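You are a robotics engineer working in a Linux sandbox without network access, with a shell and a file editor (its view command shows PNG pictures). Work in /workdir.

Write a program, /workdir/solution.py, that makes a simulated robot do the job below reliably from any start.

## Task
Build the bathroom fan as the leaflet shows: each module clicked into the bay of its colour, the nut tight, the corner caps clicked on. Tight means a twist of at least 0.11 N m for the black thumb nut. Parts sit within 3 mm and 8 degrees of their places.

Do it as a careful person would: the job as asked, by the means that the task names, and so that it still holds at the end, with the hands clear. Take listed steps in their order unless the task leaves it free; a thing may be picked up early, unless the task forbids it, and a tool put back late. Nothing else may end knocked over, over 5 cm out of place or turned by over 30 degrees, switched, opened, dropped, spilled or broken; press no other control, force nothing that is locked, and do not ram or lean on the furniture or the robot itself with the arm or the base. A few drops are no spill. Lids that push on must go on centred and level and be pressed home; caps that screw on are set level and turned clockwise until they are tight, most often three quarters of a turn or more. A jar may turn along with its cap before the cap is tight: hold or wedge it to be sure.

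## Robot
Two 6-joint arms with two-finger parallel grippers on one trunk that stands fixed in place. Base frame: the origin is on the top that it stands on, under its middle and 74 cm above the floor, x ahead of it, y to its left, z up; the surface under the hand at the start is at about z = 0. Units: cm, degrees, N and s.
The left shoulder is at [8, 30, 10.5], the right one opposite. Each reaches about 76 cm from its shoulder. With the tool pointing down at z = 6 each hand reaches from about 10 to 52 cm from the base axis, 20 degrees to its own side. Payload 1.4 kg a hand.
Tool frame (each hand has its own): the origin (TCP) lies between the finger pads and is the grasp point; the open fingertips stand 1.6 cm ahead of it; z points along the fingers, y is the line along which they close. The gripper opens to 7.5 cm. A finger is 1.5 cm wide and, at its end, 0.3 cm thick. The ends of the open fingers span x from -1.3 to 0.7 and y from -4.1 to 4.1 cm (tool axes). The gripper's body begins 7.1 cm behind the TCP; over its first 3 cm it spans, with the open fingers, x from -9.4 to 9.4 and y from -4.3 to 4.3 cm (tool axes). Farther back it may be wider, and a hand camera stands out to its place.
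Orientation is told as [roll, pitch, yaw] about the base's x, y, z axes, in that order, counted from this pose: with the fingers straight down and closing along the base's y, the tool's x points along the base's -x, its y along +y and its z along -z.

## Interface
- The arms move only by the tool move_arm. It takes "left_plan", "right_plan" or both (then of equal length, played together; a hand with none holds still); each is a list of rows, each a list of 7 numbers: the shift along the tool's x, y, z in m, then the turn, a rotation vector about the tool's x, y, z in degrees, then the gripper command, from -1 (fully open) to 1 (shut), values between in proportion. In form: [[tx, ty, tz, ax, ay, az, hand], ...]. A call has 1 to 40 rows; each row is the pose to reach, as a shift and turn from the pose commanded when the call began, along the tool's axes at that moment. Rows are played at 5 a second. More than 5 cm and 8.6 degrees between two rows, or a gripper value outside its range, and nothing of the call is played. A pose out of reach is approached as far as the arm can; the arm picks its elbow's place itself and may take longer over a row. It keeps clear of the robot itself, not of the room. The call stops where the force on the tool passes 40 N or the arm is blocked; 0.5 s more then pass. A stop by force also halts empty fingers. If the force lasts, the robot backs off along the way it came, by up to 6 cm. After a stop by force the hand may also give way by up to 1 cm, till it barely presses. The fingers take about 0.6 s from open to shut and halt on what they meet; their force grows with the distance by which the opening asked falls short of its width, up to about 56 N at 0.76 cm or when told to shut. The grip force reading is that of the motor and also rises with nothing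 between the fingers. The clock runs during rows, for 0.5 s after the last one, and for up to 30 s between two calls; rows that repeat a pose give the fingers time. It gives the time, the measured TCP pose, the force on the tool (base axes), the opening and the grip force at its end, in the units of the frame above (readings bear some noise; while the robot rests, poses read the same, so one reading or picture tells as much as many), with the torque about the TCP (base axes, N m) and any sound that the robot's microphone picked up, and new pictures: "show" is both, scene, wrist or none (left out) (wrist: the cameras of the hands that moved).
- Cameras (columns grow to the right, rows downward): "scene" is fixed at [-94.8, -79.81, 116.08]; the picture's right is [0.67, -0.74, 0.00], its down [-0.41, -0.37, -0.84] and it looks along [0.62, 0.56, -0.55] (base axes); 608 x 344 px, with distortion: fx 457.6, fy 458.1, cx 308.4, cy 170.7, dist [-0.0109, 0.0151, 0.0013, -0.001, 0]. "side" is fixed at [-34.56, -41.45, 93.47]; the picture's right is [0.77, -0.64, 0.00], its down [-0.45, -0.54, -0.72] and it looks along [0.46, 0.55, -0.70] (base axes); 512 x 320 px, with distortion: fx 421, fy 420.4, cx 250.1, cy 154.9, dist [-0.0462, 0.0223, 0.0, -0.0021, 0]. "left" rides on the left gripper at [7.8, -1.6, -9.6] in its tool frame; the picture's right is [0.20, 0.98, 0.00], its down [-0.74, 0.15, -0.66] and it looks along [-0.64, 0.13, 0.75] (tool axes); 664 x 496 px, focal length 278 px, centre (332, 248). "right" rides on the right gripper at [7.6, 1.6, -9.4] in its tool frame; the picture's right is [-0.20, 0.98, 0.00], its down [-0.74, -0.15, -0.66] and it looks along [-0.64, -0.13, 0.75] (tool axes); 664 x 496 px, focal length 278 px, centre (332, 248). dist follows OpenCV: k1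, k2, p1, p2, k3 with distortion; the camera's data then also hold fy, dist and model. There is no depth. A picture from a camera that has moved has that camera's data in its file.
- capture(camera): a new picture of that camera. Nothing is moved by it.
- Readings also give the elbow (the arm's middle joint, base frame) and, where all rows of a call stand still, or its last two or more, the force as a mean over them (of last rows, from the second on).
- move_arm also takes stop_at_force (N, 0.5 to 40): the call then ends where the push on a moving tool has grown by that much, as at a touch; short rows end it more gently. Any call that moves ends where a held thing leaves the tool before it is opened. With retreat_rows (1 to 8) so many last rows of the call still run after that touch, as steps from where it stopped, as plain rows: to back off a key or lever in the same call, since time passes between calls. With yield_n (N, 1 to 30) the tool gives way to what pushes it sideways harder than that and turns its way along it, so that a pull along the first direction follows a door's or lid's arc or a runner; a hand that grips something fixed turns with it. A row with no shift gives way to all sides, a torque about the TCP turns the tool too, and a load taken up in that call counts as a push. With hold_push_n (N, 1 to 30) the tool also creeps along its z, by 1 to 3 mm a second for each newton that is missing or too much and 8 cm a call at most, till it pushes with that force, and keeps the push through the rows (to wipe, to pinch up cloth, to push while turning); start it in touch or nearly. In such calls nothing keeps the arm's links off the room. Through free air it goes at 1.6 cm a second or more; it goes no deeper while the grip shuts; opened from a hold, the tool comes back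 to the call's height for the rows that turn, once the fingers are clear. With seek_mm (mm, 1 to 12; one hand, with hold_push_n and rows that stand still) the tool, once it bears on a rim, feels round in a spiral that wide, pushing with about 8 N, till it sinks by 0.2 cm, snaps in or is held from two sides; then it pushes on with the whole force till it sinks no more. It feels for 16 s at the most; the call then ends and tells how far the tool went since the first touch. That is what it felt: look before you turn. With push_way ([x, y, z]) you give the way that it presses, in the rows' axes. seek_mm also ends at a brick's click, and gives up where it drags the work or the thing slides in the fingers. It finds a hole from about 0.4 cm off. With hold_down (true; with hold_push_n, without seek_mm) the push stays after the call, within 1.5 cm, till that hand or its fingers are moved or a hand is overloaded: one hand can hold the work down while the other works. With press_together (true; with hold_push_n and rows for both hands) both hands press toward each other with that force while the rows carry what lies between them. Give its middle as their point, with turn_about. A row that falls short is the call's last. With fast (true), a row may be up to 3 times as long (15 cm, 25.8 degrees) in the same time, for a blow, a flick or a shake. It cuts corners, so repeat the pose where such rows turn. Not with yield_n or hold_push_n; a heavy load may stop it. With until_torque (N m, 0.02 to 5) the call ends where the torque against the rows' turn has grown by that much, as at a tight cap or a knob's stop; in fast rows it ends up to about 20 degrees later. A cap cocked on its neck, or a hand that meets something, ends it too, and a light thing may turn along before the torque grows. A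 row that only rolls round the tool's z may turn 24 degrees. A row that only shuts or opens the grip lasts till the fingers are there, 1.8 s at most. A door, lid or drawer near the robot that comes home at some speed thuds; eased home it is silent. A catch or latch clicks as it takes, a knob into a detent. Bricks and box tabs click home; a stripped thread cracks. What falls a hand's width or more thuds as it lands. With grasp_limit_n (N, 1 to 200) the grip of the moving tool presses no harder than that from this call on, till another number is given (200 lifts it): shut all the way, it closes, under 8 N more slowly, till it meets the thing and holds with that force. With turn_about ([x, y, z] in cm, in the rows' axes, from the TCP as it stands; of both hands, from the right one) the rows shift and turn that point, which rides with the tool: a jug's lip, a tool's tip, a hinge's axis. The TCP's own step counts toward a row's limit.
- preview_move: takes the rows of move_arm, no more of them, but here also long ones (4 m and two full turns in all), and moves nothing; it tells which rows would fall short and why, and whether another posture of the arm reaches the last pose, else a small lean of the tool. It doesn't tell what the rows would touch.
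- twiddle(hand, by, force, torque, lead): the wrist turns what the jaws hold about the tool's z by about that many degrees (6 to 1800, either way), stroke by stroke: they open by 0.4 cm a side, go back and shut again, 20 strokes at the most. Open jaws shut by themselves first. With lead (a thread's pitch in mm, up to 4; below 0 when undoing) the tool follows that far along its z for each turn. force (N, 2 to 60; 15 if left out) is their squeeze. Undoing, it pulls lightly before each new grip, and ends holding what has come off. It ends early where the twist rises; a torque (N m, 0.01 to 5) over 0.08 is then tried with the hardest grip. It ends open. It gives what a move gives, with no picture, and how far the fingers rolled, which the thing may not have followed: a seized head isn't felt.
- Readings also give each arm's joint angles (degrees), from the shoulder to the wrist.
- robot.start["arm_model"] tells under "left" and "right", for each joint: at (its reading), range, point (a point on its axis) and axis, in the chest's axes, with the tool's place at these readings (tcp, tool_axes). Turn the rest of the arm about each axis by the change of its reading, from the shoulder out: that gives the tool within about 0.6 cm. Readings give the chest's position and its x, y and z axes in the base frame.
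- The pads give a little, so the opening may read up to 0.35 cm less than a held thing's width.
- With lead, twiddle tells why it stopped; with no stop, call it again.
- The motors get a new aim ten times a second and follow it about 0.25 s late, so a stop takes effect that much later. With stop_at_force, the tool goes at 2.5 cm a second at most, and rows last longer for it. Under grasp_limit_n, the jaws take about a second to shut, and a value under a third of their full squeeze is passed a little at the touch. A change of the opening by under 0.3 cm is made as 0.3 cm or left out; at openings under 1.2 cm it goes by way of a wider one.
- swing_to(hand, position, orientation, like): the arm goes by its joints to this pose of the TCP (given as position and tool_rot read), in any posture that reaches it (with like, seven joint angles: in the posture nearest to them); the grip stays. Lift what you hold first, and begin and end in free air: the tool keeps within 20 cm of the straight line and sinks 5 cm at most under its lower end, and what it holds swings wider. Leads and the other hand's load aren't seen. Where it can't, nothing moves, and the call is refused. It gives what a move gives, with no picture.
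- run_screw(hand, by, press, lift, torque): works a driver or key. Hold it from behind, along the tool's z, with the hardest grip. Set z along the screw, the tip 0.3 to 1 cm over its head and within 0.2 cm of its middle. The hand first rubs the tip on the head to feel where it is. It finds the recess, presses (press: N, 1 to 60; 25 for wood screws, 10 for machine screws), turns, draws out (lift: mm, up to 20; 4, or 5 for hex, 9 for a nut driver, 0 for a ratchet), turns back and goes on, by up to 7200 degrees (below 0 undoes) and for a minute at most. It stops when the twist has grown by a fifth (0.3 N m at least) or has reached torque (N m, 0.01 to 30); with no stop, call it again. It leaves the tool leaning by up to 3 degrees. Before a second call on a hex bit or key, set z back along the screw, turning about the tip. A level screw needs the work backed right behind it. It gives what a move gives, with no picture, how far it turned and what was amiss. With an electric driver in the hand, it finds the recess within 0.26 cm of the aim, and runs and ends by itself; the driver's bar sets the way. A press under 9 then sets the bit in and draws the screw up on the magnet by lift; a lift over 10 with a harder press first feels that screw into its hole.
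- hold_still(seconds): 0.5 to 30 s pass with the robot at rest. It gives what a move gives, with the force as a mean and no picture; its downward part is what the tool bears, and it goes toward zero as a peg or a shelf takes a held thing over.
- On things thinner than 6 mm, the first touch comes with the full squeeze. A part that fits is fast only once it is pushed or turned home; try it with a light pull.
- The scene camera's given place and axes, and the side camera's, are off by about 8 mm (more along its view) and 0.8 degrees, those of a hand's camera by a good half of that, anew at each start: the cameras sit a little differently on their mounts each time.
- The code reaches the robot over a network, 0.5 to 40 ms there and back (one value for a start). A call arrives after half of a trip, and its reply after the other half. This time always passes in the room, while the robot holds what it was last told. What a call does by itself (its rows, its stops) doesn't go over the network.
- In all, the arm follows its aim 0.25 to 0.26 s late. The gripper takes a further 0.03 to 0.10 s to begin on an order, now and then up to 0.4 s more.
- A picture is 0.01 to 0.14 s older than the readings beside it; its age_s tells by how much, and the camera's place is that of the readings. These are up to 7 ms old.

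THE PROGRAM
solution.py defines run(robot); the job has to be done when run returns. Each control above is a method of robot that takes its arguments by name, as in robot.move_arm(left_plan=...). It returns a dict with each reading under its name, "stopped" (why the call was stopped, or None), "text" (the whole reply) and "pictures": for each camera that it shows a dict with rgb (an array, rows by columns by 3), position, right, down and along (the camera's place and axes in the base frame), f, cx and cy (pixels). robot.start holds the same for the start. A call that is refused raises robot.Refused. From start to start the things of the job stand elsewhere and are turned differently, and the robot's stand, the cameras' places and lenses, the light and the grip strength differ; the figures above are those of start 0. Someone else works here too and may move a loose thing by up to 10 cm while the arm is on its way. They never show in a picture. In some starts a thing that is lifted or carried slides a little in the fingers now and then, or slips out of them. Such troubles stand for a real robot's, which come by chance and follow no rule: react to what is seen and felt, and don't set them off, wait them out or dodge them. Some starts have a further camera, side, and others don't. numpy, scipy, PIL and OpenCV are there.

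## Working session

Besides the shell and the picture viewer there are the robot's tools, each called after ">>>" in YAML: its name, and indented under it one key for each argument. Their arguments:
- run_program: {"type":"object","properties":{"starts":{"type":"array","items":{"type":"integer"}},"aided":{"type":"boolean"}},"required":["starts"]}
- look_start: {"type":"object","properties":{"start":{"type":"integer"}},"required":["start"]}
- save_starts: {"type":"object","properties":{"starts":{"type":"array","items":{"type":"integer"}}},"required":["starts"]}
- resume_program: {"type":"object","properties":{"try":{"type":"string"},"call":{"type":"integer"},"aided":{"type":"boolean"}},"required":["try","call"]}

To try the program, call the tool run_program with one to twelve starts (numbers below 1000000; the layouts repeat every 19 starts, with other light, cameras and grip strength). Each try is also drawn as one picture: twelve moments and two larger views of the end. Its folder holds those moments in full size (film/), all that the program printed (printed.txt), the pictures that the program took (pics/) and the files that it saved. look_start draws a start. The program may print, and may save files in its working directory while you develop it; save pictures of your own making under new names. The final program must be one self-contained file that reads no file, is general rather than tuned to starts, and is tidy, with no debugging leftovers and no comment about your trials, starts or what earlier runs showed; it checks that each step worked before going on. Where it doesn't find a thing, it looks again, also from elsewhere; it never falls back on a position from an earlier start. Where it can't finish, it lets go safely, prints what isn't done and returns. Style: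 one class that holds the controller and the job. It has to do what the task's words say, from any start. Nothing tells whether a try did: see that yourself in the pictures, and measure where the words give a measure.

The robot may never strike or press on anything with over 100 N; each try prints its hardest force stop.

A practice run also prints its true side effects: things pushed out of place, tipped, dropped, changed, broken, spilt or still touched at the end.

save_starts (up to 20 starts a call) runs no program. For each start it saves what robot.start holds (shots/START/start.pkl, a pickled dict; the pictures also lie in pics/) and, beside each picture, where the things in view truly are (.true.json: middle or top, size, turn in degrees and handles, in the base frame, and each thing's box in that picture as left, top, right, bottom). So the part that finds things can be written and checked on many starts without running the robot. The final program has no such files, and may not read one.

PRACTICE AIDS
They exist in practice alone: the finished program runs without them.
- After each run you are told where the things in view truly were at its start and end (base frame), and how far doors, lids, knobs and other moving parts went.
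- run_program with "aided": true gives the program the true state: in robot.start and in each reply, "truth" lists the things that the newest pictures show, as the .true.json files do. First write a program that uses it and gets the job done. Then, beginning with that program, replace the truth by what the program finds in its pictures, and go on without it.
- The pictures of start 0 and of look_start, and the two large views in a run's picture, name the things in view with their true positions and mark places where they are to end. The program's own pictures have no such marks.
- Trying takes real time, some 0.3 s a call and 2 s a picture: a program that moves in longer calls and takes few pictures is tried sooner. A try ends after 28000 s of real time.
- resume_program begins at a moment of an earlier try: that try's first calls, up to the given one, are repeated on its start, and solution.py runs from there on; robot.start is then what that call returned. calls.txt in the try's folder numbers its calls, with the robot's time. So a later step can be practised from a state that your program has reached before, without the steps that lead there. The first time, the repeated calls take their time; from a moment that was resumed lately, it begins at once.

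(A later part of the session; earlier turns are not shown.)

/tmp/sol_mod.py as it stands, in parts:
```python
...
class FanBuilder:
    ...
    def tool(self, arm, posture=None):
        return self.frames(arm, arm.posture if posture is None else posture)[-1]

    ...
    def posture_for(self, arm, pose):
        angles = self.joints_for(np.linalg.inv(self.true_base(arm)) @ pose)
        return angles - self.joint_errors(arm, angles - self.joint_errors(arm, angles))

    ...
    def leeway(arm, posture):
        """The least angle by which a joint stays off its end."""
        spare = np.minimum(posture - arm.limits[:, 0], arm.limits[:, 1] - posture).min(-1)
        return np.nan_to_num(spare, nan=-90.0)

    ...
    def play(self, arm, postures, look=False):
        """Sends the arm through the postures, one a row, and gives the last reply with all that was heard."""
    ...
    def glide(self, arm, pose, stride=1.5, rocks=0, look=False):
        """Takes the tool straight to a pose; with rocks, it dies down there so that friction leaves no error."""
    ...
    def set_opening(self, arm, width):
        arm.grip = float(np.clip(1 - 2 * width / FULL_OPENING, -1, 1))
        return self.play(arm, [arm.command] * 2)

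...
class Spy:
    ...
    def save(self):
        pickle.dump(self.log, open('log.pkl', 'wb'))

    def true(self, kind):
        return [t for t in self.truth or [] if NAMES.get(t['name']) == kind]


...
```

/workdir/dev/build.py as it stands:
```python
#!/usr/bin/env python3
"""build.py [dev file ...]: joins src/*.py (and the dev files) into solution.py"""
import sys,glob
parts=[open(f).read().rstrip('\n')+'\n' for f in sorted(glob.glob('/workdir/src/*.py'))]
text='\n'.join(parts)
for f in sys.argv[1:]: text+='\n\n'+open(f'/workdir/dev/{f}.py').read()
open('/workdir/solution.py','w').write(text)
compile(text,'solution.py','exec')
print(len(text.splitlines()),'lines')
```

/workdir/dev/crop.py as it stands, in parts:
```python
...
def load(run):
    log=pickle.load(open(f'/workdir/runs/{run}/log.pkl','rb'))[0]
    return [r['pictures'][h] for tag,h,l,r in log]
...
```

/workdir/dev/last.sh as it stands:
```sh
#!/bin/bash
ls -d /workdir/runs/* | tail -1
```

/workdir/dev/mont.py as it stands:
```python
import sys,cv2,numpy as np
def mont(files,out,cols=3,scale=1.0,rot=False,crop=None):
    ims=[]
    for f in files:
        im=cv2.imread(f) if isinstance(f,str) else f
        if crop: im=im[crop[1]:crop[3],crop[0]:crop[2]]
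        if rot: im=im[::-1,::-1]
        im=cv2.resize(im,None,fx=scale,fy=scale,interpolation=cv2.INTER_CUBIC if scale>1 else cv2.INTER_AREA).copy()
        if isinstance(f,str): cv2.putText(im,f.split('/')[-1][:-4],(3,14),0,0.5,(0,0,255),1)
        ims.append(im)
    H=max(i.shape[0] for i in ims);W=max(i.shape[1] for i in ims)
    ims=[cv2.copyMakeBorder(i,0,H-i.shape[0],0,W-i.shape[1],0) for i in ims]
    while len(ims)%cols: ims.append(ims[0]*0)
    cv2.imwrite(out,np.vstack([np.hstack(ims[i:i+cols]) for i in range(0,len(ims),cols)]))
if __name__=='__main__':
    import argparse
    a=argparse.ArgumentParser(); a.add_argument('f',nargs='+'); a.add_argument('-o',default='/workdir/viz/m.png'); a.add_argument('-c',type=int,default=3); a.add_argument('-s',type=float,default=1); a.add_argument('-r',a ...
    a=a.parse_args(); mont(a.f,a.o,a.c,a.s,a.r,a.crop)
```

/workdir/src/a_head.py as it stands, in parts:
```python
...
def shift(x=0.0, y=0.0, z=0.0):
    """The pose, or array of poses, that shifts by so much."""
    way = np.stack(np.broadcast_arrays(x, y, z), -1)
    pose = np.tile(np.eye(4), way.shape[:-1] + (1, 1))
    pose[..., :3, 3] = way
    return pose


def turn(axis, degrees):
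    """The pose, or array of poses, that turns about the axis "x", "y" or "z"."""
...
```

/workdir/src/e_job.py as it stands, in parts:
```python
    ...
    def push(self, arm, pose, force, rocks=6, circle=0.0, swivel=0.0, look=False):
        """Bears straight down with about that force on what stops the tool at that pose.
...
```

```bash
cd /workdir && grep -v " q[01]\.\| miss " $(dev/last.sh)/dev.txt | cut -c1-220 | head -120
```

```text
#6 fingers q 0.96 [ 0.64 -0.12 -0.11 -0.33 -0.15  0.17]
#9 fingers q 0.96 [ 0.65 -0.12 -0.1  -0.34 -0.2   0.22]
#12 fingers q 0.96 [ 0.65 -0.1  -0.11 -0.33 -0.21  0.28]
===== motor 171 ways cost 0.8 tilt 0
held 4.09 vs plan [-0.07 -0.01  0.08  0.71  0.35 -0.9 ]
   touch F [-0.9, 0.2, 0.8] at [-0.03 -0.11  1.54 -0.24  0.09 -0.06]  ([26.5, 25.0, 7.0], 87.0, 1, 3.3)
   stir F [-1.2, -0.5, -1.2] at [ 0.04 -0.06  1.17 -0.15 -0.34  0.25]  ([26.4, 24.9, 6.6], 87.0, 2, 2.9)
   down F [-1.0, -0.3, -1.5] at [ 0.02 -0.09  0.28 -0.05  0.09  0.24]  ([26.5, 25.0, 5.7], 88.0, 1, 2.0)
   down F [0.9, -0.1, 1.3] at [-0.04 -0.06  0.03  0.15  0.08  0.15]  ([26.5, 25.0, 5.4], 88.0, 1, 1.8)
   down F [1.0, 0.3, 1.7] at [-0.01 -0.08  0.01 -0.15  0.18  0.34]  ([26.5, 25.0, 5.4], 88.0, 1, 1.8)
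===== impeller 1134 ways cost 0.1 tilt 0
held 3.08 vs plan [ 0.01  0.   -0.04  0.21 -0.33  0.09]
   touch F [0.2, 0.4, 0.4] at [ 0.12 -0.12  3.09 -0.25  0.05 -0.05]  ([26.5, 24.9, 9.9], 29.0, 0, 8.7)
   down F [0.0, 0.2, -0.2] at [ 0.11 -0.13  2.15 -0.03  0.11 -0.05]  ([26.6, 24.9, 8.9], 29.0, 0, 7.7)
   down F [-1.0, 0.6, -0.3] at [ 0.04 -0.1   1.18 -0.1   0.18  0.05]  ([26.5, 24.9, 8.0], 29.0, 0, 6.7)
   down F [0.0, -0.1, -0.6] at [ 0.06 -0.05  0.22 -0.09  0.03  0.25]  ([26.5, 25.0, 7.0], 29.0, 0, 5.8)
   down F [1.2, 0.2, 3.2] at [ 0.08 -0.07 -0.1  -0.17 -0.03  0.05]  ([26.5, 25.0, 6.7], 29.0, 0, 5.5)
   down F [1.7, -0.4, 3.2] at [ 0.07 -0.08 -0.1  -0.17 -0.04  0.05]  ([26.5, 25.0, 6.7], 29.0, 1, 5.5)
===== nut 688 ways cost 0.3 tilt 0
held 2.04 vs plan [-0.08  0.01  0.13 -0.11 -0.13  0.08]
   touch F [0.2, 0.1, 0.1] at [ 0.    0.02  0.58 -0.18 -0.26  0.13]  ([26.5, 25.0, 9.3], -150.0, 0, 8.6)
   down F [-1.2, -0.3, 6.5] at [0.02 0.01 0.39 0.19 0.09 0.23]  ([26.5, 25.0, 9.2], -150.0, 1, 8.5)
   down F [0.3, -1.0, 7.9] at [-0.02 -0.    0.38  0.19  0.08  0.23]  ([26.5, 25.0, 9.2], -150.0, 0, 8.5)
MID 78 [-16.63  -7.23 115.41  68.07  -1.12 -12.24]
  s0 F [-0.6, -0.9, 2.6] T [0.01, -0.06, 0.13] lag [-0.04  0.44  0.5  -0.58 -0.18 -0.55] w 2.04 [26.5, 25.0, 9.2] -164.0 0 8.5
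  s0 F [-0.9, 0.6, 3.4] T [0.02, -0.03, 0.05] lag [ 0.02  0.53  0.38 -0.36 -0.26 -0.54] w 2.04 [26.5, 25.0, 9.2] -179.0 0 8.5
  s0 F [-0.3, 0.1, 4.2] T [0.01, -0.13, 0.04] lag [-0.01  0.18  0.64 -0.4  -0.27 -0.42] w 2.04 [26.5, 25.0, 9.2] 166.0 0 8.5
  s0 F [-0.1, 0.5, 2.9] T [0.01, -0.07, 0.05] lag [ 0.03  0.15  0.68 -0.22 -0.34 -0.57] w 2.04 [26.5, 25.0, 9.2] 151.0 0 8.5
  s0 F [0.9, -0.9, 5.0] T [-0.03, -0.06, 0.03] lag [-0.04 -0.06  0.87 -0.18 -0.42 -0.49] w 2.04 [26.5, 25.0, 9.2] 136.0 1 8.5
  s0 F [3.2, -1.4, 4.2] T [-0.03, -0.04, 0.01] lag [ 0.19  0.31  0.49  0.26 -0.55 -0.39] w 2.04 [26.5, 25.0, 9.2] 121.0 0 8.5
  s0 F [2.0, 0.4, 3.6] T [-0.07, -0.1, 0.01] lag [ 0.25  0.28  0.67  0.3  -0.35 -0.33] w 2.04 [26.5, 25.0, 9.1] 106.0 0 8.5
  s1 F [1.8, -0.4, 3.9] T [0.06, -0.07, 0.06] lag [-0.09  0.29  0.44 -0.57 -0.07 -0.34] w 2.1 [26.5, 25.0, 9.1] 91.0 0 8.5
  s1 F [2.6, -0.9, 4.6] T [0.02, -0.07, 0.01] lag [-0.03  0.19  0.53 -0.53 -0.31 -0.53] w 2.1 [26.5, 25.0, 9.1] 76.0 0 8.5
  s1 F [-0.7, 0.8, 3.0] T [-0.01, -0.08, 0.05] lag [-0.16  0.21  0.52 -0.38 -0.22 -0.42] w 2.1 [26.5, 25.1, 9.1] 62.0 0 8.5
  s1 F [0.2, -0.8, 1.9] T [-0.05, -0.03, 0.06] lag [ 0.08  0.42  0.39 -0.17 -0.55 -0.36] w 2.1 [26.5, 25.0, 9.1] 46.0 0 8.4
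  s1 F [1.5, -0.5, 4.7] T [-0.05, -0.06, 0.01] lag [ 0.19  0.19  0.53  0.02 -0.51 -0.37] w 2.1 [26.5, 25.0, 9.1] 31.0 0 8.4
  s1 F [1.6, -0.8, 3.2] T [-0.01, -0.08, 0.02] lag [ 0.06  0.06  0.77 -0.02 -0.42 -0.52] w 2.1 [26.5, 25.0, 9.1] 16.0 0 8.4
  s1 F [0.8, -0.7, 4.3] T [-0.01, 0.02, 0.04] lag [-0.09  0.36  0.55  0.27 -0.29 -0.14] w 2.1 [26.5, 25.0, 9.1] 1.0 0 8.4
  s2 F [-0.7, 0.3, 3.2] T [0.03, -0.1, 0.01] lag [-0.23  0.05  0.54 -0.66 -0.17 -0.44] w 2.04 [26.5, 25.1, 9.1] -13.0 1 8.4
  s2 F [1.5, -0.7, 3.9] T [0.04, -0.05, 0.1] lag [-0.26  0.21  0.51 -0.55 -0.18 -0.44] w 2.04 [26.5, 25.1, 9.1] -28.0 0 8.4
  s2 F [-0.8, 0.7, 1.7] T [0.06, -0.14, -0.01] lag [-0.07  0.29  0.44 -0.27 -0.38 -0.66] w 2.04 [26.5, 25.1, 9.1] -43.0 0 8.4
  s2 F [1.9, -1.2, 2.7] T [0.01, -0.08, 0.12] lag [ 0.01  0.14  0.6  -0.19 -0.45 -0.64] w 2.04 [26.5, 25.0, 9.1] -58.0 0 8.4
  s2 F [2.3, -0.8, 4.9] T [-0.03, -0.06, 0.0] lag [-0.01  0.16  0.59 -0.06 -0.42 -0.32] w 2.04 [26.5, 25.0, 9.1] -74.0 0 8.4
  s2 F [-0.2, -1.0, 2.6] T [0.01, -0.1, 0.02] lag [-0.04  0.17  0.57  0.1  -0.52 -0.26] w 2.04 [26.5, 25.0, 9.1] -89.0 0 8.4
  s2 F [-1.3, 0.1, 1.1] T [-0.06, -0.08, 0.1] lag [-0.05  0.19  0.56  0.4  -0.35 -0.82] w 2.04 [26.5, 25.0, 9.1] -103.0 0 8.4
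  s3 F [1.8, 0.1, 4.6] T [0.02, -0.05, -0.02] lag [-0.05  0.11  0.58 -0.63 -0.06 -0.48] w 2.04 [26.5, 25.0, 9.1] -118.0 0 8.4
  s3 F [0.8, 0.6, 3.4] T [0.0, -0.02, 0.01] lag [ 0.02  0.23  0.49 -0.44 -0.2  -0.58] w 2.04 [26.5, 25.0, 9.1] -133.0 0 8.4
  s3 F [-1.2, -0.3, 2.4] T [0.01, -0.11, -0.01] lag [-0.2   0.13  0.62 -0.48 -0.09 -0.38] w 2.04 [26.5, 25.1, 9.1] -147.0 0 8.4
  s3 F [0.6, 0.3, 4.0] T [0.01, -0.1, 0.04] lag [-0.04  0.22  0.55 -0.26 -0.32 -0.55] w 2.04 [26.5, 25.1, 9.1] -162.0 0 8.4
  s3 F [0.5, -0.7, 4.8] T [-0.03, -0.08, 0.09] lag [ 0.03  0.16  0.56 -0.11 -0.53 -0.5 ] w 2.04 [26.5, 25.0, 9.1] -178.0 0 8.4
  s3 F [1.1, -0.7, 3.3] T [-0.04, -0.05, 0.0] lag [ 0.06  0.13  0.7  -0.04 -0.46 -0.42] w 2.04 [26.5, 25.0, 9.1] 167.0 0 8.4
  s3 F [2.3, -0.7, 3.8] T [0.01, -0.05, -0.03] lag [-0.09  0.13  0.72  0.13 -0.3  -0.14] w 2.04 [26.5, 25.0, 9.1] 152.0 0 8.4
  s4 F [2.2, -1.3, 5.5] T [0.01, 0.02, -0.07] lag [-0.    0.28  0.36 -0.4  -0.2  -0.38] w 2.1 [26.5, 25.0, 9.1] 138.0 0 8.4
  s4 F [0.2, -1.5, 2.7] T [-0.01, -0.12, 0.06] lag [-0.17  0.18  0.5  -0.41 -0.2  -0.55] w 2.1 [26.5, 25.0, 9.1] 123.0 0 8.4
  s4 F [2.1, -1.2, 3.8] T [-0.04, 0.03, 0.01] lag [-0.3  -0.07  0.76 -0.48 -0.18 -0.32] w 2.1 [26.6, 25.1, 9.1] 108.0 1 8.4
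  s4 F [0.8, 0.8, 2.5] T [-0.02, -0.09, 0.05] lag [-0.15  0.11  0.53 -0.16 -0.33 -0.39] w 2.1 [26.5, 25.0, 9.0] 93.0 0 8.4
  s4 F [0.9, -0.3, 5.1] T [-0.07, -0.06, 0.06] lag [-0.    0.19  0.57  0.06 -0.5  -0.63] w 2.1 [26.5, 25.0, 9.0] 78.0 0 8.4
  s4 F [-0.4, 1.1, 2.3] T [-0.08, -0.06, -0.01] lag [ 0.03  0.29  0.46  0.22 -0.46 -0.14] w 2.1 [26.5, 25.0, 9.0] 62.0 0 8.4
  s4 F [1.3, -2.3, 4.3] T [-0.04, -0.04, 0.03] lag [-0.1   0.05  0.73  0.3  -0.33 -0.78] w 2.1 [26.5, 25.0, 9.0] 48.0 0 8.4
```

```bash
cd /workdir && cat > dev/resume.py <<'E'
def run(robot):
    import contextlib, sys
    spy = Spy(robot)
    with open('dev.txt', 'w') as f, contextlib.redirect_stdout(f):
        try:
            b = object.__new__(Aided)
            vars(b).update(pickle.load(open(STATE, 'rb')))
            b.robot, b.kept = spy, []
            main(b, spy)
        except Exception:
            traceback.print_exc(file=sys.stdout)
    spy.save()
    print(''.join(open('dev.txt').readlines()[-1:])[-200:])
E
cat > dev/ex12.py <<'E'
STATE = '/workdir/runs/017_start0/mid.pkl'
def main(b, spy):
    arm = b.arms[0]
    for k in range(3):
        r = spy.twiddle(hand='left', by=1800, lead=1.0, torque=0.15)
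        print(r['clock'], r['left_position'], r['left_tool_rot'], r['left_force'], r['left_ft_torque'], r['left_width'], r['stopped'])
        r = spy.capture(camera='left')
        print(spy.true('nut'), spy.true('housing'))
E
python3 dev/build.py spy aid resume ex12
```

```text
1320 lines
```

>>> resume_program:
  try: "017_start0"
  call: 78
  aided: true

```text
start 0: the program ran to its end; ended at 362 s after 6 calls; force stops 0; side effects: none; picture: runs/018_start0/film.png
truly, at the start (base frame, cm): fan motor middle [15.5, 42.9, 3.6], turned 175.0 degrees; grey impeller middle [20.5, 63.3, 1.2], turned 104.0 degrees; fan grille middle [32.7, 47.2, 1.9], turned -83.0 degrees; green timer module middle [18.1, -9.2, 0.9], turned -92.0 degrees; orange terminal block middle [30.6, 6.7, 0.9], turned 16.0 degrees; black capacitor middle [11.6, 6.5, 0.9], turned -110.0 degrees; blue damp sensor middle [29.2, -12.7, 0.9], turned -71.0 degrees; black thumb nut middle [7.8, 16.1, 0.7], turned 176.0 degrees; grey corner cap middle [18.1, 6.4, 0.7], turned -106.0 degrees; grey corner cap middle [26.0, 1.7, 0.7], turned 71.0 degrees; grey corner cap middle [30.5, 2.7, 0.7], turned -82.0 degrees; grey corner cap middle [28.5, 11.9, 0.7], turned 161.0 degrees; fan carton middle [52.0, -27.0, 8.5], turned -99.0 degrees; fan housing middle [26.5, 25.0, 5.9], turned -90.0 degrees; leaflet middle [57.6, 18.7, 13.3], turned -103.0 degrees
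truly, at the end (base frame, cm): fan motor middle [26.6, 24.9, 5.4], turned 89.0 degrees; grey impeller middle [26.4, 24.9, 6.7], turned 11.0 degrees; fan grille middle [32.7, 47.2, 1.9], turned -83.0 degrees; green timer module middle [18.1, -9.2, 0.9], turned -92.0 degrees; orange terminal block middle [30.6, 6.7, 0.9], turned 16.0 degrees; black capacitor middle [11.6, 6.5, 0.9], turned -110.0 degrees; blue damp sensor middle [29.2, -12.7, 0.9], turned -71.0 degrees; black thumb nut middle [26.6, 24.9, 9.1], turned 114.0 degrees; grey corner cap middle [18.1, 6.4, 0.7], turned -106.0 degrees; grey corner cap middle [26.0, 1.7, 0.7], turned 71.0 degrees; grey corner cap middle [30.5, 2.7, 0.7], turned -82.0 degrees; grey corner cap middle [28.5, 11.9, 0.7], turned 161.0 degrees; fan housing middle [26.5, 24.9, 5.9], turned -90.0 degrees; leaflet middle [57.6, 18.7, 13.3], turned -103.0 degrees; fan carton middle [52.0, -27.0, 8.5], turned -99.0 degrees
2, 2.2, 1.4], 'yaw': 114.0, 'tilt': 0, 'foot_top_z': [8.5, 9.8]}] [{'name': 'fan housing', 'centre': [26.5, 24.9, 5.9], 'size': [16.0, 16.0, 9.8], 'yaw': -90.0, 'tilt': 0, 'foot_top_z': [1.0, 10.8]}]
```

```bash
cd /workdir && cat $(dev/last.sh)/dev.txt | cut -c1-620 | head -40
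```

```text
  #1 twiddle: fingers rolled: 100.0 | strokes: 4
215.2 [26.4, 24.06, 10.31] [2.9, -0.1, -117.8] [1.6, -1.1, 1.6] [-0.01, 0.06, -0.04] 7.5 None
[{'name': 'black thumb nut', 'centre': [26.5, 25.0, 9.1], 'size': [2.2, 2.2, 1.4], 'yaw': 113.0, 'tilt': 0, 'foot_top_z': [8.5, 9.8]}] [{'name': 'fan housing', 'centre': [26.5, 25.0, 5.9], 'size': [16.0, 16.0, 9.8], 'yaw': -90.0, 'tilt': 0, 'foot_top_z': [1.0, 10.8]}]
  #3 twiddle: fingers rolled: 3.0 | strokes: 3
288.7 [26.38, 23.86, 9.39] [1.6, 1.6, -145.5] [1.2, -0.8, 1.4] [0.03, 0.0, -0.01] 7.5 None
[{'name': 'black thumb nut', 'centre': [26.5, 24.9, 9.1], 'size': [2.2, 2.2, 1.4], 'yaw': 113.0, 'tilt': 0, 'foot_top_z': [8.5, 9.8]}] [{'name': 'fan housing', 'centre': [26.5, 25.0, 5.9], 'size': [16.0, 16.0, 9.8], 'yaw': -90.0, 'tilt': 0, 'foot_top_z': [1.0, 10.8]}]
  #5 twiddle: fingers rolled: 3.0 | strokes: 3
362.3 [26.07, 23.43, 9.05] [0.0, 1.9, -147.7] [1.6, -0.1, 0.6] [0.05, 0.06, -0.02] 7.45 None
[{'name': 'black thumb nut', 'centre': [26.6, 24.9, 9.1], 'size': [2.2, 2.2, 1.4], 'yaw': 114.0, 'tilt': 0, 'foot_top_z': [8.5, 9.8]}] [{'name': 'fan housing', 'centre': [26.5, 24.9, 5.9], 'size': [16.0, 16.0, 9.8], 'yaw': -90.0, 'tilt': 0, 'foot_top_z': [1.0, 10.8]}]
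```

```bash
cd /workdir && cat > dev/ex12.py <<'E'
STATE = '/workdir/runs/017_start0/mid.pkl'
def main(b, spy):
    arm = b.arms[0]
    axis = (b.tool(arm) @ arm.load.pose)[:3, 3]
    pose = b.tool(arm)
    total, hot = 0, 0
    for stroke in range(16):
        ts = []
        for step in range(40):
            da = 5 if hot else 20
            new = shift(*axis) @ turn('z', -da) @ shift(*-axis) @ pose
            if b.leeway(arm, b.posture_for(arm, new)) < 4:
                break
            pose = shift(z=-da / 3600) @ new
            total += da
            r = b.push(arm, pose, 2, 0, look=bool(hot))
            ts.append(r['left_ft_torque'][2])
            if hot or ts[-1] > 0.17:
                hot += 1
                t = spy.true('nut')[0]
                print('  %d F' % total, r['left_force'], 'T', r['left_ft_torque'], 'lag', arm.command - arm.posture, 'w', arm.width, t['centre'], t['yaw'], t['tilt'], t['foot_top_z'][0], spy.true('housing')[0]['yaw'])
            if hot > 24:
                return
        b.push(arm, pose, 0, look=True)
        t = spy.true('nut')[0]
        print(total, ts, t['centre'], t['yaw'], t['foot_top_z'])
        b.set_opening(arm, 3.2)
        rows = []
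        while b.leeway(arm, b.posture_for(arm, shift(*axis) @ turn('z', 7) @ shift(*-axis) @ pose)) > 6:
            pose = shift(*axis) @ turn('z', 7) @ shift(*-axis) @ pose
            rows.append(b.posture_for(arm, pose))
        b.play(arm, rows)
        b.glide(arm, pose, rocks=6)
        b.set_opening(arm, 0)
E
python3 dev/build.py spy aid resume ex12
```

```text
1346 lines
```

>>> resume_program:
  try: "017_start0"
  call: 78
  aided: true

```text
start 0: the program ran to its end; ended at 1189 s after 203 calls; force stops 0; side effects: xfan nut is still touched; picture: runs/019_start0/film.png
truly, at the start (base frame, cm): fan motor middle [15.5, 42.9, 3.6], turned 175.0 degrees; grey impeller middle [20.5, 63.3, 1.2], turned 104.0 degrees; fan grille middle [32.7, 47.2, 1.9], turned -83.0 degrees; green timer module middle [18.1, -9.2, 0.9], turned -92.0 degrees; orange terminal block middle [30.6, 6.7, 0.9], turned 16.0 degrees; black capacitor middle [11.6, 6.5, 0.9], turned -110.0 degrees; blue damp sensor middle [29.2, -12.7, 0.9], turned -71.0 degrees; black thumb nut middle [7.8, 16.1, 0.7], turned 176.0 degrees; grey corner cap middle [18.1, 6.4, 0.7], turned -106.0 degrees; grey corner cap middle [26.0, 1.7, 0.7], turned 71.0 degrees; grey corner cap middle [30.5, 2.7, 0.7], turned -82.0 degrees; grey corner cap middle [28.5, 11.9, 0.7], turned 161.0 degrees; fan carton middle [52.0, -27.0, 8.5], turned -99.0 degrees; fan housing middle [26.5, 25.0, 5.9], turned -90.0 degrees; leaflet middle [57.6, 18.7, 13.3], turned -103.0 degrees
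truly, at the end (base frame, cm): fan motor middle [26.5, 25.0, 5.4], turned 87.0 degrees; grey impeller middle [26.4, 25.0, 6.7], turned 27.0 degrees; fan grille middle [32.7, 47.2, 1.9], turned -83.0 degrees; green timer module middle [18.1, -9.2, 0.9], turned -92.0 degrees; orange terminal block middle [30.6, 6.7, 0.9], turned 16.0 degrees; black capacitor middle [11.6, 6.5, 0.9], turned -110.0 degrees; blue damp sensor middle [29.2, -12.7, 0.9], turned -71.0 degrees; black thumb nut middle [26.5, 25.0, 8.6], turned 162.0 degrees; grey corner cap middle [18.1, 6.4, 0.7], turned -106.0 degrees; grey corner cap middle [26.0, 1.7, 0.7], turned 71.0 degrees; grey corner cap middle [30.5, 2.7, 0.7], turned -82.0 degrees; grey corner cap middle [28.5, 11.9, 0.7], turned 161.0 degrees; fan housing middle [26.5, 25.0, 5.9], turned -90.0 degrees; leaflet middle [57.6, 18.7, 13.3], turned -103.0 degrees; fan carton middle [52.0, -27.0, 8.5], turned -99.0 degrees
  2300 F [-3.0, 1.4, 0.0] T [-0.03, 0.09, 0.37] lag [-0.49  0.93 -0.3  -0.7   0.35 -3.14] w 2.07 [26.5, 25.0, 8.6] 162.0 0 7.9 -90.0
```

```bash
cd /workdir && cat $(dev/last.sh)/dev.txt | cut -c1-220 | head -70
```

```text
100 [0.03, 0.09, 0.03, 0.04, 0.04] [26.5, 25.0, 9.1] 110.0 [8.5, 9.8]
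340 [0.07, 0.03, 0.07, 0.07, 0.1, 0.08, 0.06, 0.05, 0.05, 0.1, 0.05, 0.04] [26.5, 25.0, 9.1] -129.0 [8.4, 9.8]
580 [0.11, 0.03, 0.06, 0.01, 0.05, 0.06, 0.1, 0.06, 0.05, 0.04, 0.07, 0.09] [26.5, 25.0, 9.0] -9.0 [8.3, 9.7]
820 [0.03, 0.04, 0.05, 0.01, 0.08, 0.02, 0.05, 0.1, 0.0, 0.05, 0.08, 0.03] [26.5, 25.1, 9.0] 111.0 [8.3, 9.6]
1060 [0.01, 0.08, 0.03, 0.09, 0.06, 0.08, 0.07, 0.09, 0.05, 0.02, 0.08, 0.06] [26.5, 25.1, 8.9] -128.0 [8.2, 9.6]
1300 [0.02, 0.01, 0.05, 0.06, 0.08, 0.05, 0.07, 0.04, 0.08, 0.08, 0.09, 0.09] [26.5, 25.0, 8.8] -8.0 [8.1, 9.5]
1540 [0.07, 0.07, 0.06, 0.03, 0.06, 0.06, 0.06, 0.05, 0.08, 0.03, 0.1, 0.03] [26.4, 25.1, 8.8] 113.0 [8.1, 9.5]
1780 [0.04, 0.05, 0.05, 0.04, 0.04, 0.06, 0.07, 0.07, 0.03, 0.04, 0.09, 0.06] [26.5, 25.0, 8.7] -126.0 [8.0, 9.4]
2020 [0.06, 0.05, 0.04, 0.06, 0.04, 0.09, 0.06, 0.07, 0.08, 0.04, 0.06, 0.05] [26.5, 25.0, 8.6] -6.0 [7.9, 9.3]
  2180 F [1.6, 0.0, 3.1] T [-0.04, 0.09, 0.18] lag [ 0.01  0.65  0.08 -0.38 -0.25 -2.04] w 2.04 [26.5, 24.9, 8.6] -164.0 1 7.9 -90.0
  2185 F [0.6, -1.9, 2.4] T [-0.02, 0.04, 0.25] lag [-0.37  0.26  0.4  -0.56  0.12 -1.86] w 2.04 [26.5, 25.0, 8.6] -169.0 0 7.9 -90.0
  2190 F [3.0, -0.2, 2.6] T [-0.03, -0.03, 0.28] lag [-0.23  0.08  0.53 -0.63 -0.1  -2.3 ] w 2.04 [26.5, 25.0, 8.6] -174.0 0 7.9 -90.0
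  2195 F [1.0, 0.7, 1.4] T [-0.03, 0.01, 0.36] lag [-0.4   0.31  0.38 -0.42  0.04 -2.44] w 2.04 [26.5, 25.0, 8.6] -178.0 0 7.9 -90.0
  2200 F [-0.5, -1.2, 2.3] T [0.02, -0.01, 0.4] lag [-0.21  0.31  0.37 -0.17 -0.16 -3.05] w 2.02 [26.5, 25.0, 8.6] 179.0 0 7.9 -90.0
  2205 F [2.3, -0.5, 3.1] T [-0.03, 0.0, 0.35] lag [-0.25  0.14  0.54 -0.2  -0.2  -3.41] w 2.02 [26.5, 25.0, 8.6] 175.0 0 7.9 -90.0
  2210 F [2.3, -1.3, 4.1] T [-0.02, -0.03, 0.46] lag [-0.16  0.16  0.54 -0.09 -0.2  -3.81] w 2.02 [26.5, 25.0, 8.6] 173.0 0 7.9 -90.0
  2215 F [-0.7, -0.3, 2.0] T [0.02, -0.04, 0.41] lag [-0.3   0.17  0.56 -0.08  0.18 -3.09] w 2.07 [26.5, 25.0, 8.6] 172.0 0 7.9 -90.0
  2220 F [1.8, -2.9, 3.4] T [-0.04, 0.02, 0.49] lag [-0.05  0.37  0.39  0.17 -0.17 -3.54] w 2.07 [26.5, 25.0, 8.6] 172.0 0 7.9 -90.0
  2225 F [-1.3, -0.5, 1.7] T [-0.01, -0.03, 0.45] lag [-0.21  0.15  0.53  0.04  0.11 -3.38] w 2.07 [26.5, 25.0, 8.6] 171.0 0 7.9 -90.0
  2230 F [0.0, -0.1, 2.4] T [-0.07, -0.05, 0.38] lag [-0.22  0.34  0.41  0.09  0.18 -2.97] w 2.1 [26.5, 25.0, 8.6] 170.0 0 7.9 -90.0
  2235 F [-0.5, -0.4, 2.4] T [-0.01, 0.06, 0.25] lag [-0.12  0.26  0.4   0.05  0.07 -2.05] w 2.07 [26.5, 25.0, 8.6] 170.0 0 7.9 -90.0
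  2240 F [0.3, -1.2, 3.2] T [0.03, -0.03, 0.3] lag [-0.09  0.24  0.41  0.04  0.08 -2.28] w 2.07 [26.5, 25.0, 8.6] 169.0 0 7.9 -90.0
  2245 F [2.0, -2.3, 2.7] T [0.0, 0.07, 0.27] lag [-0.05  0.22  0.47  0.01  0.23 -2.11] w 2.02 [26.5, 25.0, 8.6] 169.0 0 7.9 -90.0
  2250 F [0.5, -2.5, 3.0] T [0.0, 0.0, 0.29] lag [-0.22  0.25  0.43  0.02  0.47 -2.25] w 2.02 [26.5, 25.0, 8.6] 168.0 0 7.9 -90.0
  2255 F [-1.3, -1.1, 0.0] T [0.0, -0.1, 0.33] lag [ 0.12  0.2   0.46  0.    0.3  -2.76] w 2.04 [26.5, 25.0, 8.6] 168.0 0 7.9 -90.0
  2260 F [-0.4, -1.5, 1.7] T [-0.05, 0.0, 0.41] lag [ 0.03  0.19  0.46  0.07  0.39 -2.87] w 2.04 [26.5, 25.0, 8.6] 167.0 0 7.9 -90.0
  2265 F [1.4, -1.1, 3.4] T [-0.08, 0.04, 0.57] lag [ 0.04  0.28  0.44  0.31  0.44 -3.67] w 2.04 [26.5, 25.0, 8.6] 167.0 0 7.9 -90.0
2265 [0.01, 0.0, 0.05, 0.02, 0.06, 0.05, 0.1, 0.18, 0.25, 0.28, 0.36, 0.4, 0.35, 0.46, 0.41, 0.49, 0.45, 0.38, 0.25, 0.3, 0.27, 0.29, 0.33, 0.41, 0.57] [26.5, 25.0, 8.6] 166.0 [7.9, 9.3]
  2270 F [-1.9, -1.1, 0.6] T [0.01, -0.02, 0.38] lag [-0.27  0.96 -0.24 -0.34  0.55 -1.91] w 2.04 [26.5, 25.0, 8.6] 166.0 0 7.9 -90.0
  2275 F [-1.2, -1.3, 0.8] T [0.0, 0.08, 0.46] lag [-0.19  1.03 -0.3  -0.51  0.52 -2.78] w 2.04 [26.5, 25.0, 8.6] 165.0 0 7.9 -90.0
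  2280 F [0.3, 0.1, 1.4] T [-0.09, 0.1, 0.44] lag [-0.43  0.96 -0.27 -0.68  0.71 -3.05] w 2.02 [26.5, 25.0, 8.6] 165.0 0 7.9 -90.0
  2285 F [-1.2, -1.0, 2.2] T [-0.07, 0.11, 0.47] lag [-0.36  0.93 -0.35 -0.6   0.57 -3.2 ] w 2.02 [26.5, 25.0, 8.6] 164.0 0 7.9 -90.0
  2290 F [-1.0, -0.5, 0.9] T [-0.02, 0.15, 0.42] lag [-0.46  0.88 -0.32 -0.57  0.47 -2.69] w 2.07 [26.5, 25.0, 8.6] 163.0 0 7.9 -90.0
  2295 F [-2.1, -0.2, 0.0] T [0.0, 0.07, 0.5] lag [-0.59  0.84 -0.31 -0.71  0.58 -3.26] w 2.07 [26.5, 25.0, 8.6] 163.0 0 7.9 -90.0
  2300 F [-3.0, 1.4, 0.0] T [-0.03, 0.09, 0.37] lag [-0.49  0.93 -0.3  -0.7   0.35 -3.14] w 2.07 [26.5, 25.0, 8.6] 162.0 0 7.9 -90.0
```

```bash
cd /workdir && cat layouts.txt | cut -c1-420 | head -24; ls shots/3 shots/3/* | head -20
```

```text
== start 0 L [39.82, 29.51, 10.92] [-0.6, 0.7, 0.1] R [38.9, -22.14, 12.74] [-0.3, 0.1, 0.1] chest [-0.0, -0.01, 10.52] sh [6.0, 30.0, -4.09] [6.0, -30.0, -4.09]
   scene [-94.8  -79.81 116.08] (344, 608, 3) L 278.4 (496, 664, 3) R 278.4 [-34.56 -41.45  93.47]
     fan motor [15.5, 42.9, 3.6] [4.9, 4.2, 7.2] 175.0 0 
     grey impeller [20.5, 63.3, 1.2] [8.3, 8.6, 2.4] 104.0 0 
     fan grille [32.7, 47.2, 1.9] [16.0, 16.0, 3.8] -83.0 0 
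     green timer module [18.1, -9.2, 0.9] [4.2, 1.8, 1.7] -92.0 0 
     orange terminal block [30.6, 6.7, 0.9] [3.2, 1.8, 1.7] 16.0 0 
     black capacitor [11.6, 6.5, 0.9] [1.8, 2.9, 1.7] -110.0 0 
     blue damp sensor [29.2, -12.7, 0.9] [1.8, 2.4, 1.7] -71.0 0 
     black thumb nut [7.8, 16.1, 0.7] [2.2, 2.2, 1.4] 176.0 0 
     grey corner cap [18.1, 6.4, 0.7] [1.6, 1.6, 1.4] -106.0 0 
     grey corner cap [26.0, 1.7, 0.7] [1.6, 1.6, 1.4] 71.0 0 
     grey corner cap [30.5, 2.7, 0.7] [1.6, 1.6, 1.4] -82.0 0 
     grey corner cap [28.5, 11.9, 0.7] [1.6, 1.6, 1.4] 161.0 0 
     fan carton [52.0, -27.0, 8.5] [17.0, 11.0, 17.0] -99.0 0 
     fan housing [26.5, 25.0, 5.9] [16.0, 16.0, 9.8] -90.0 0 
     leaflet [57.6, 18.7, 13.3] [42.0, 19.3, 26.5] -103.0 0 
== start 1 L [39.44, 29.51, 12.05] [-0.5, 1.5, 0.2] R [38.81, -22.11, 12.61] [-0.3, 0.6, 0.2] chest [-0.01, -0.02, 10.51] sh [6.0, 30.0, -4.09] [6.0, -30.0, -4.09]
   scene [-10.3    4.6   62.07] (344, 608, 3) L 278.4 (496, 664, 3) R 278.4 False
     fan motor [12.3, 14.4, 3.6] [4.9, 4.2, 7.2] 134.0 0 
     grey impeller [22.3, 70.7, 1.2] [8.3, 8.6, 2.4] -177.0 0 
     fan grille [26.6, 51.1, 1.9] [16.0, 16.0, 3.8] -76.0 0 
     green timer module [42.0, 33.9, 0.9] [4.2, 1.8, 1.7] -145.0 0 
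     orange terminal block [32.8, 5.2, 0.9] [3.2, 1.8, 1.7] -164.0 0 
shots/3/start.pkl

shots/3:
pics
start.pkl

shots/3/pics:
000_left.json
000_left.png
000_left.true.json
000_right.json
000_right.png
000_right.true.json
000_scene.json
000_scene.png
000_scene.true.json
```

```bash
cd /workdir && cat > /tmp/a.py <<'E'
import sys; sys.path.insert(0,'/workdir/dev')
import pickle,cv2,numpy as np
from mont import mont
ims=[]
for s in (1,2,4,5,6,9,10,11,14,17):
    d=pickle.load(open(f'/workdir/shots/{s}/start.pkl','rb'))
    im=np.array(d['pictures']['scene']['rgb'])[...,::-1].copy(); cv2.putText(im,str(s),(5,20),0,0.7,(0,0,255),2); ims.append(im)
mont(ims,'/workdir/viz/m.png',2,0.85)
E
python3 /tmp/a.py
```

```text
(no output)
```

View /workdir/viz/m.png

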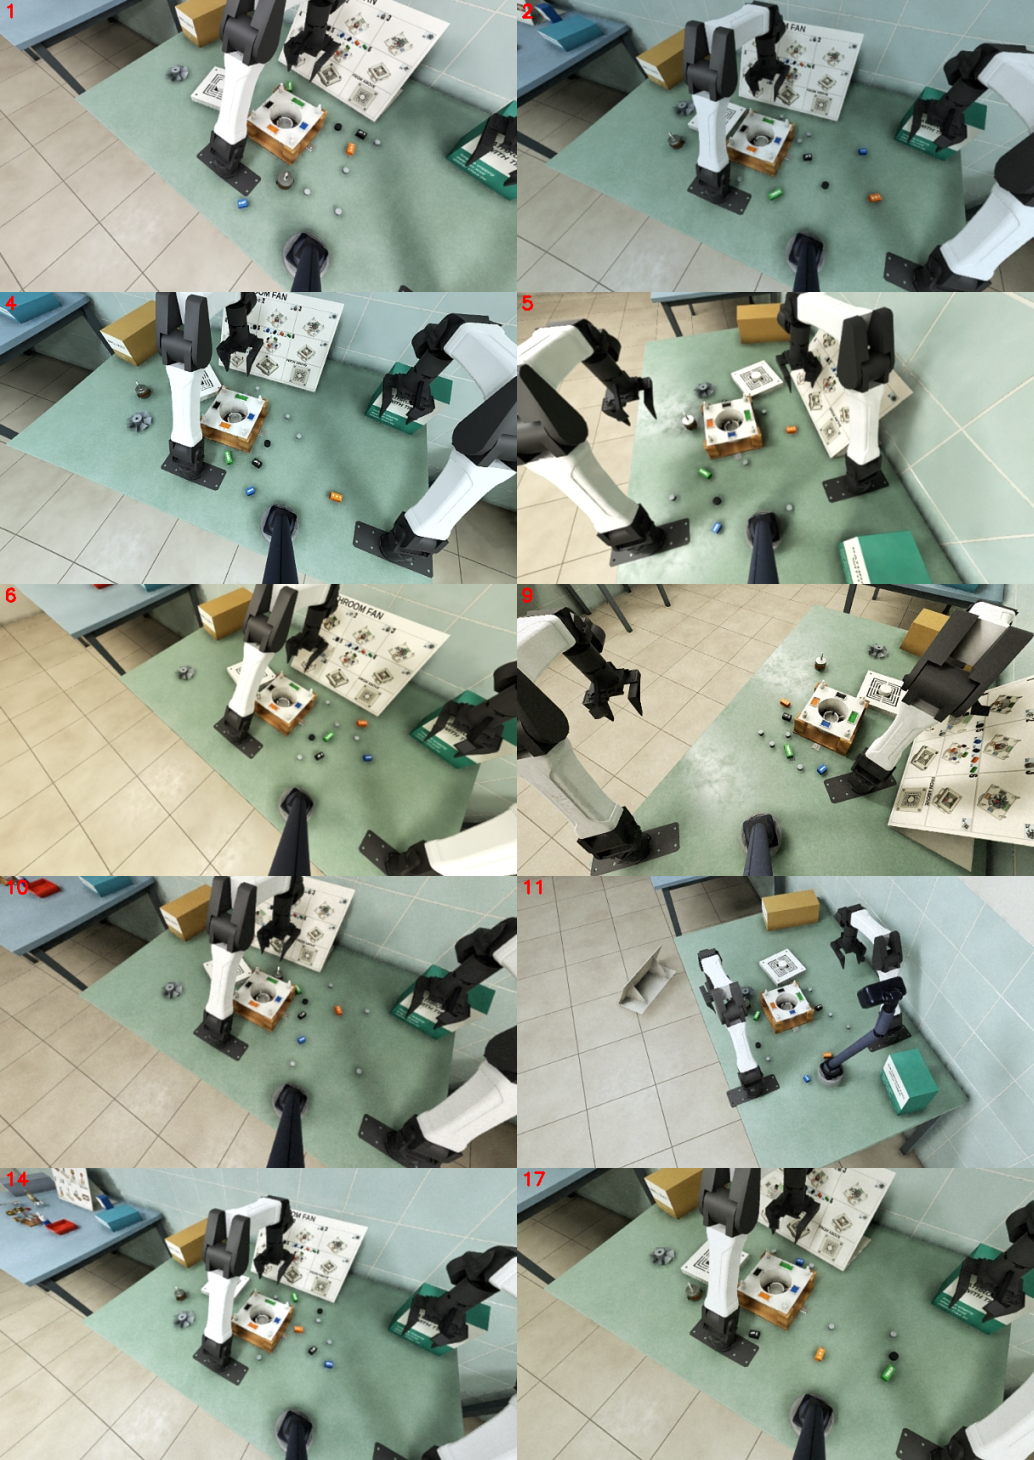

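```bash
cd /workdir && cat > /tmp/a.py <<'E'
import sys; sys.path.insert(0,'/workdir/dev')
import pickle,cv2,numpy as np
from mont import mont
ims=[]
def show(rgb,tag):
    L=np.log(cv2.GaussianBlur(np.float32(rgb),(0,0),1.2)+6)
    g=L[...,1]-(L[...,0]+L[...,2])/2; t=(L[...,0]-L[...,2])/2
    a=cv2.applyColorMap(np.clip((g+0.1)*512,0,255).astype(np.uint8),cv2.COLORMAP_TURBO)
    c=cv2.applyColorMap(np.clip((t+0.3)*420,0,255).astype(np.uint8),cv2.COLORMAP_TURBO)
    for im in (np.array(rgb)[...,::-1].copy(),a,c):
        im=cv2.resize(im,(400,int(400*im.shape[0]/im.shape[1])),interpolation=cv2.INTER_AREA)[:230].copy(); cv2.putText(im,tag,(5,20),0,0.6,(0,0,255),2); ims.append(im)
for s,c in ((5,'scene'),(11,'scene'),(6,'scene'),(5,'left'),(11,'right'),(9,'right')):
    d=pickle.load(open(f'/workdir/shots/{s}/start.pkl','rb'))
    show(d['pictures'][c]['rgb'],f'{s}{c}')
mont(ims,'/workdir/viz/m.png',3)
E
python3 /tmp/a.py
```

```text
(no output)
```

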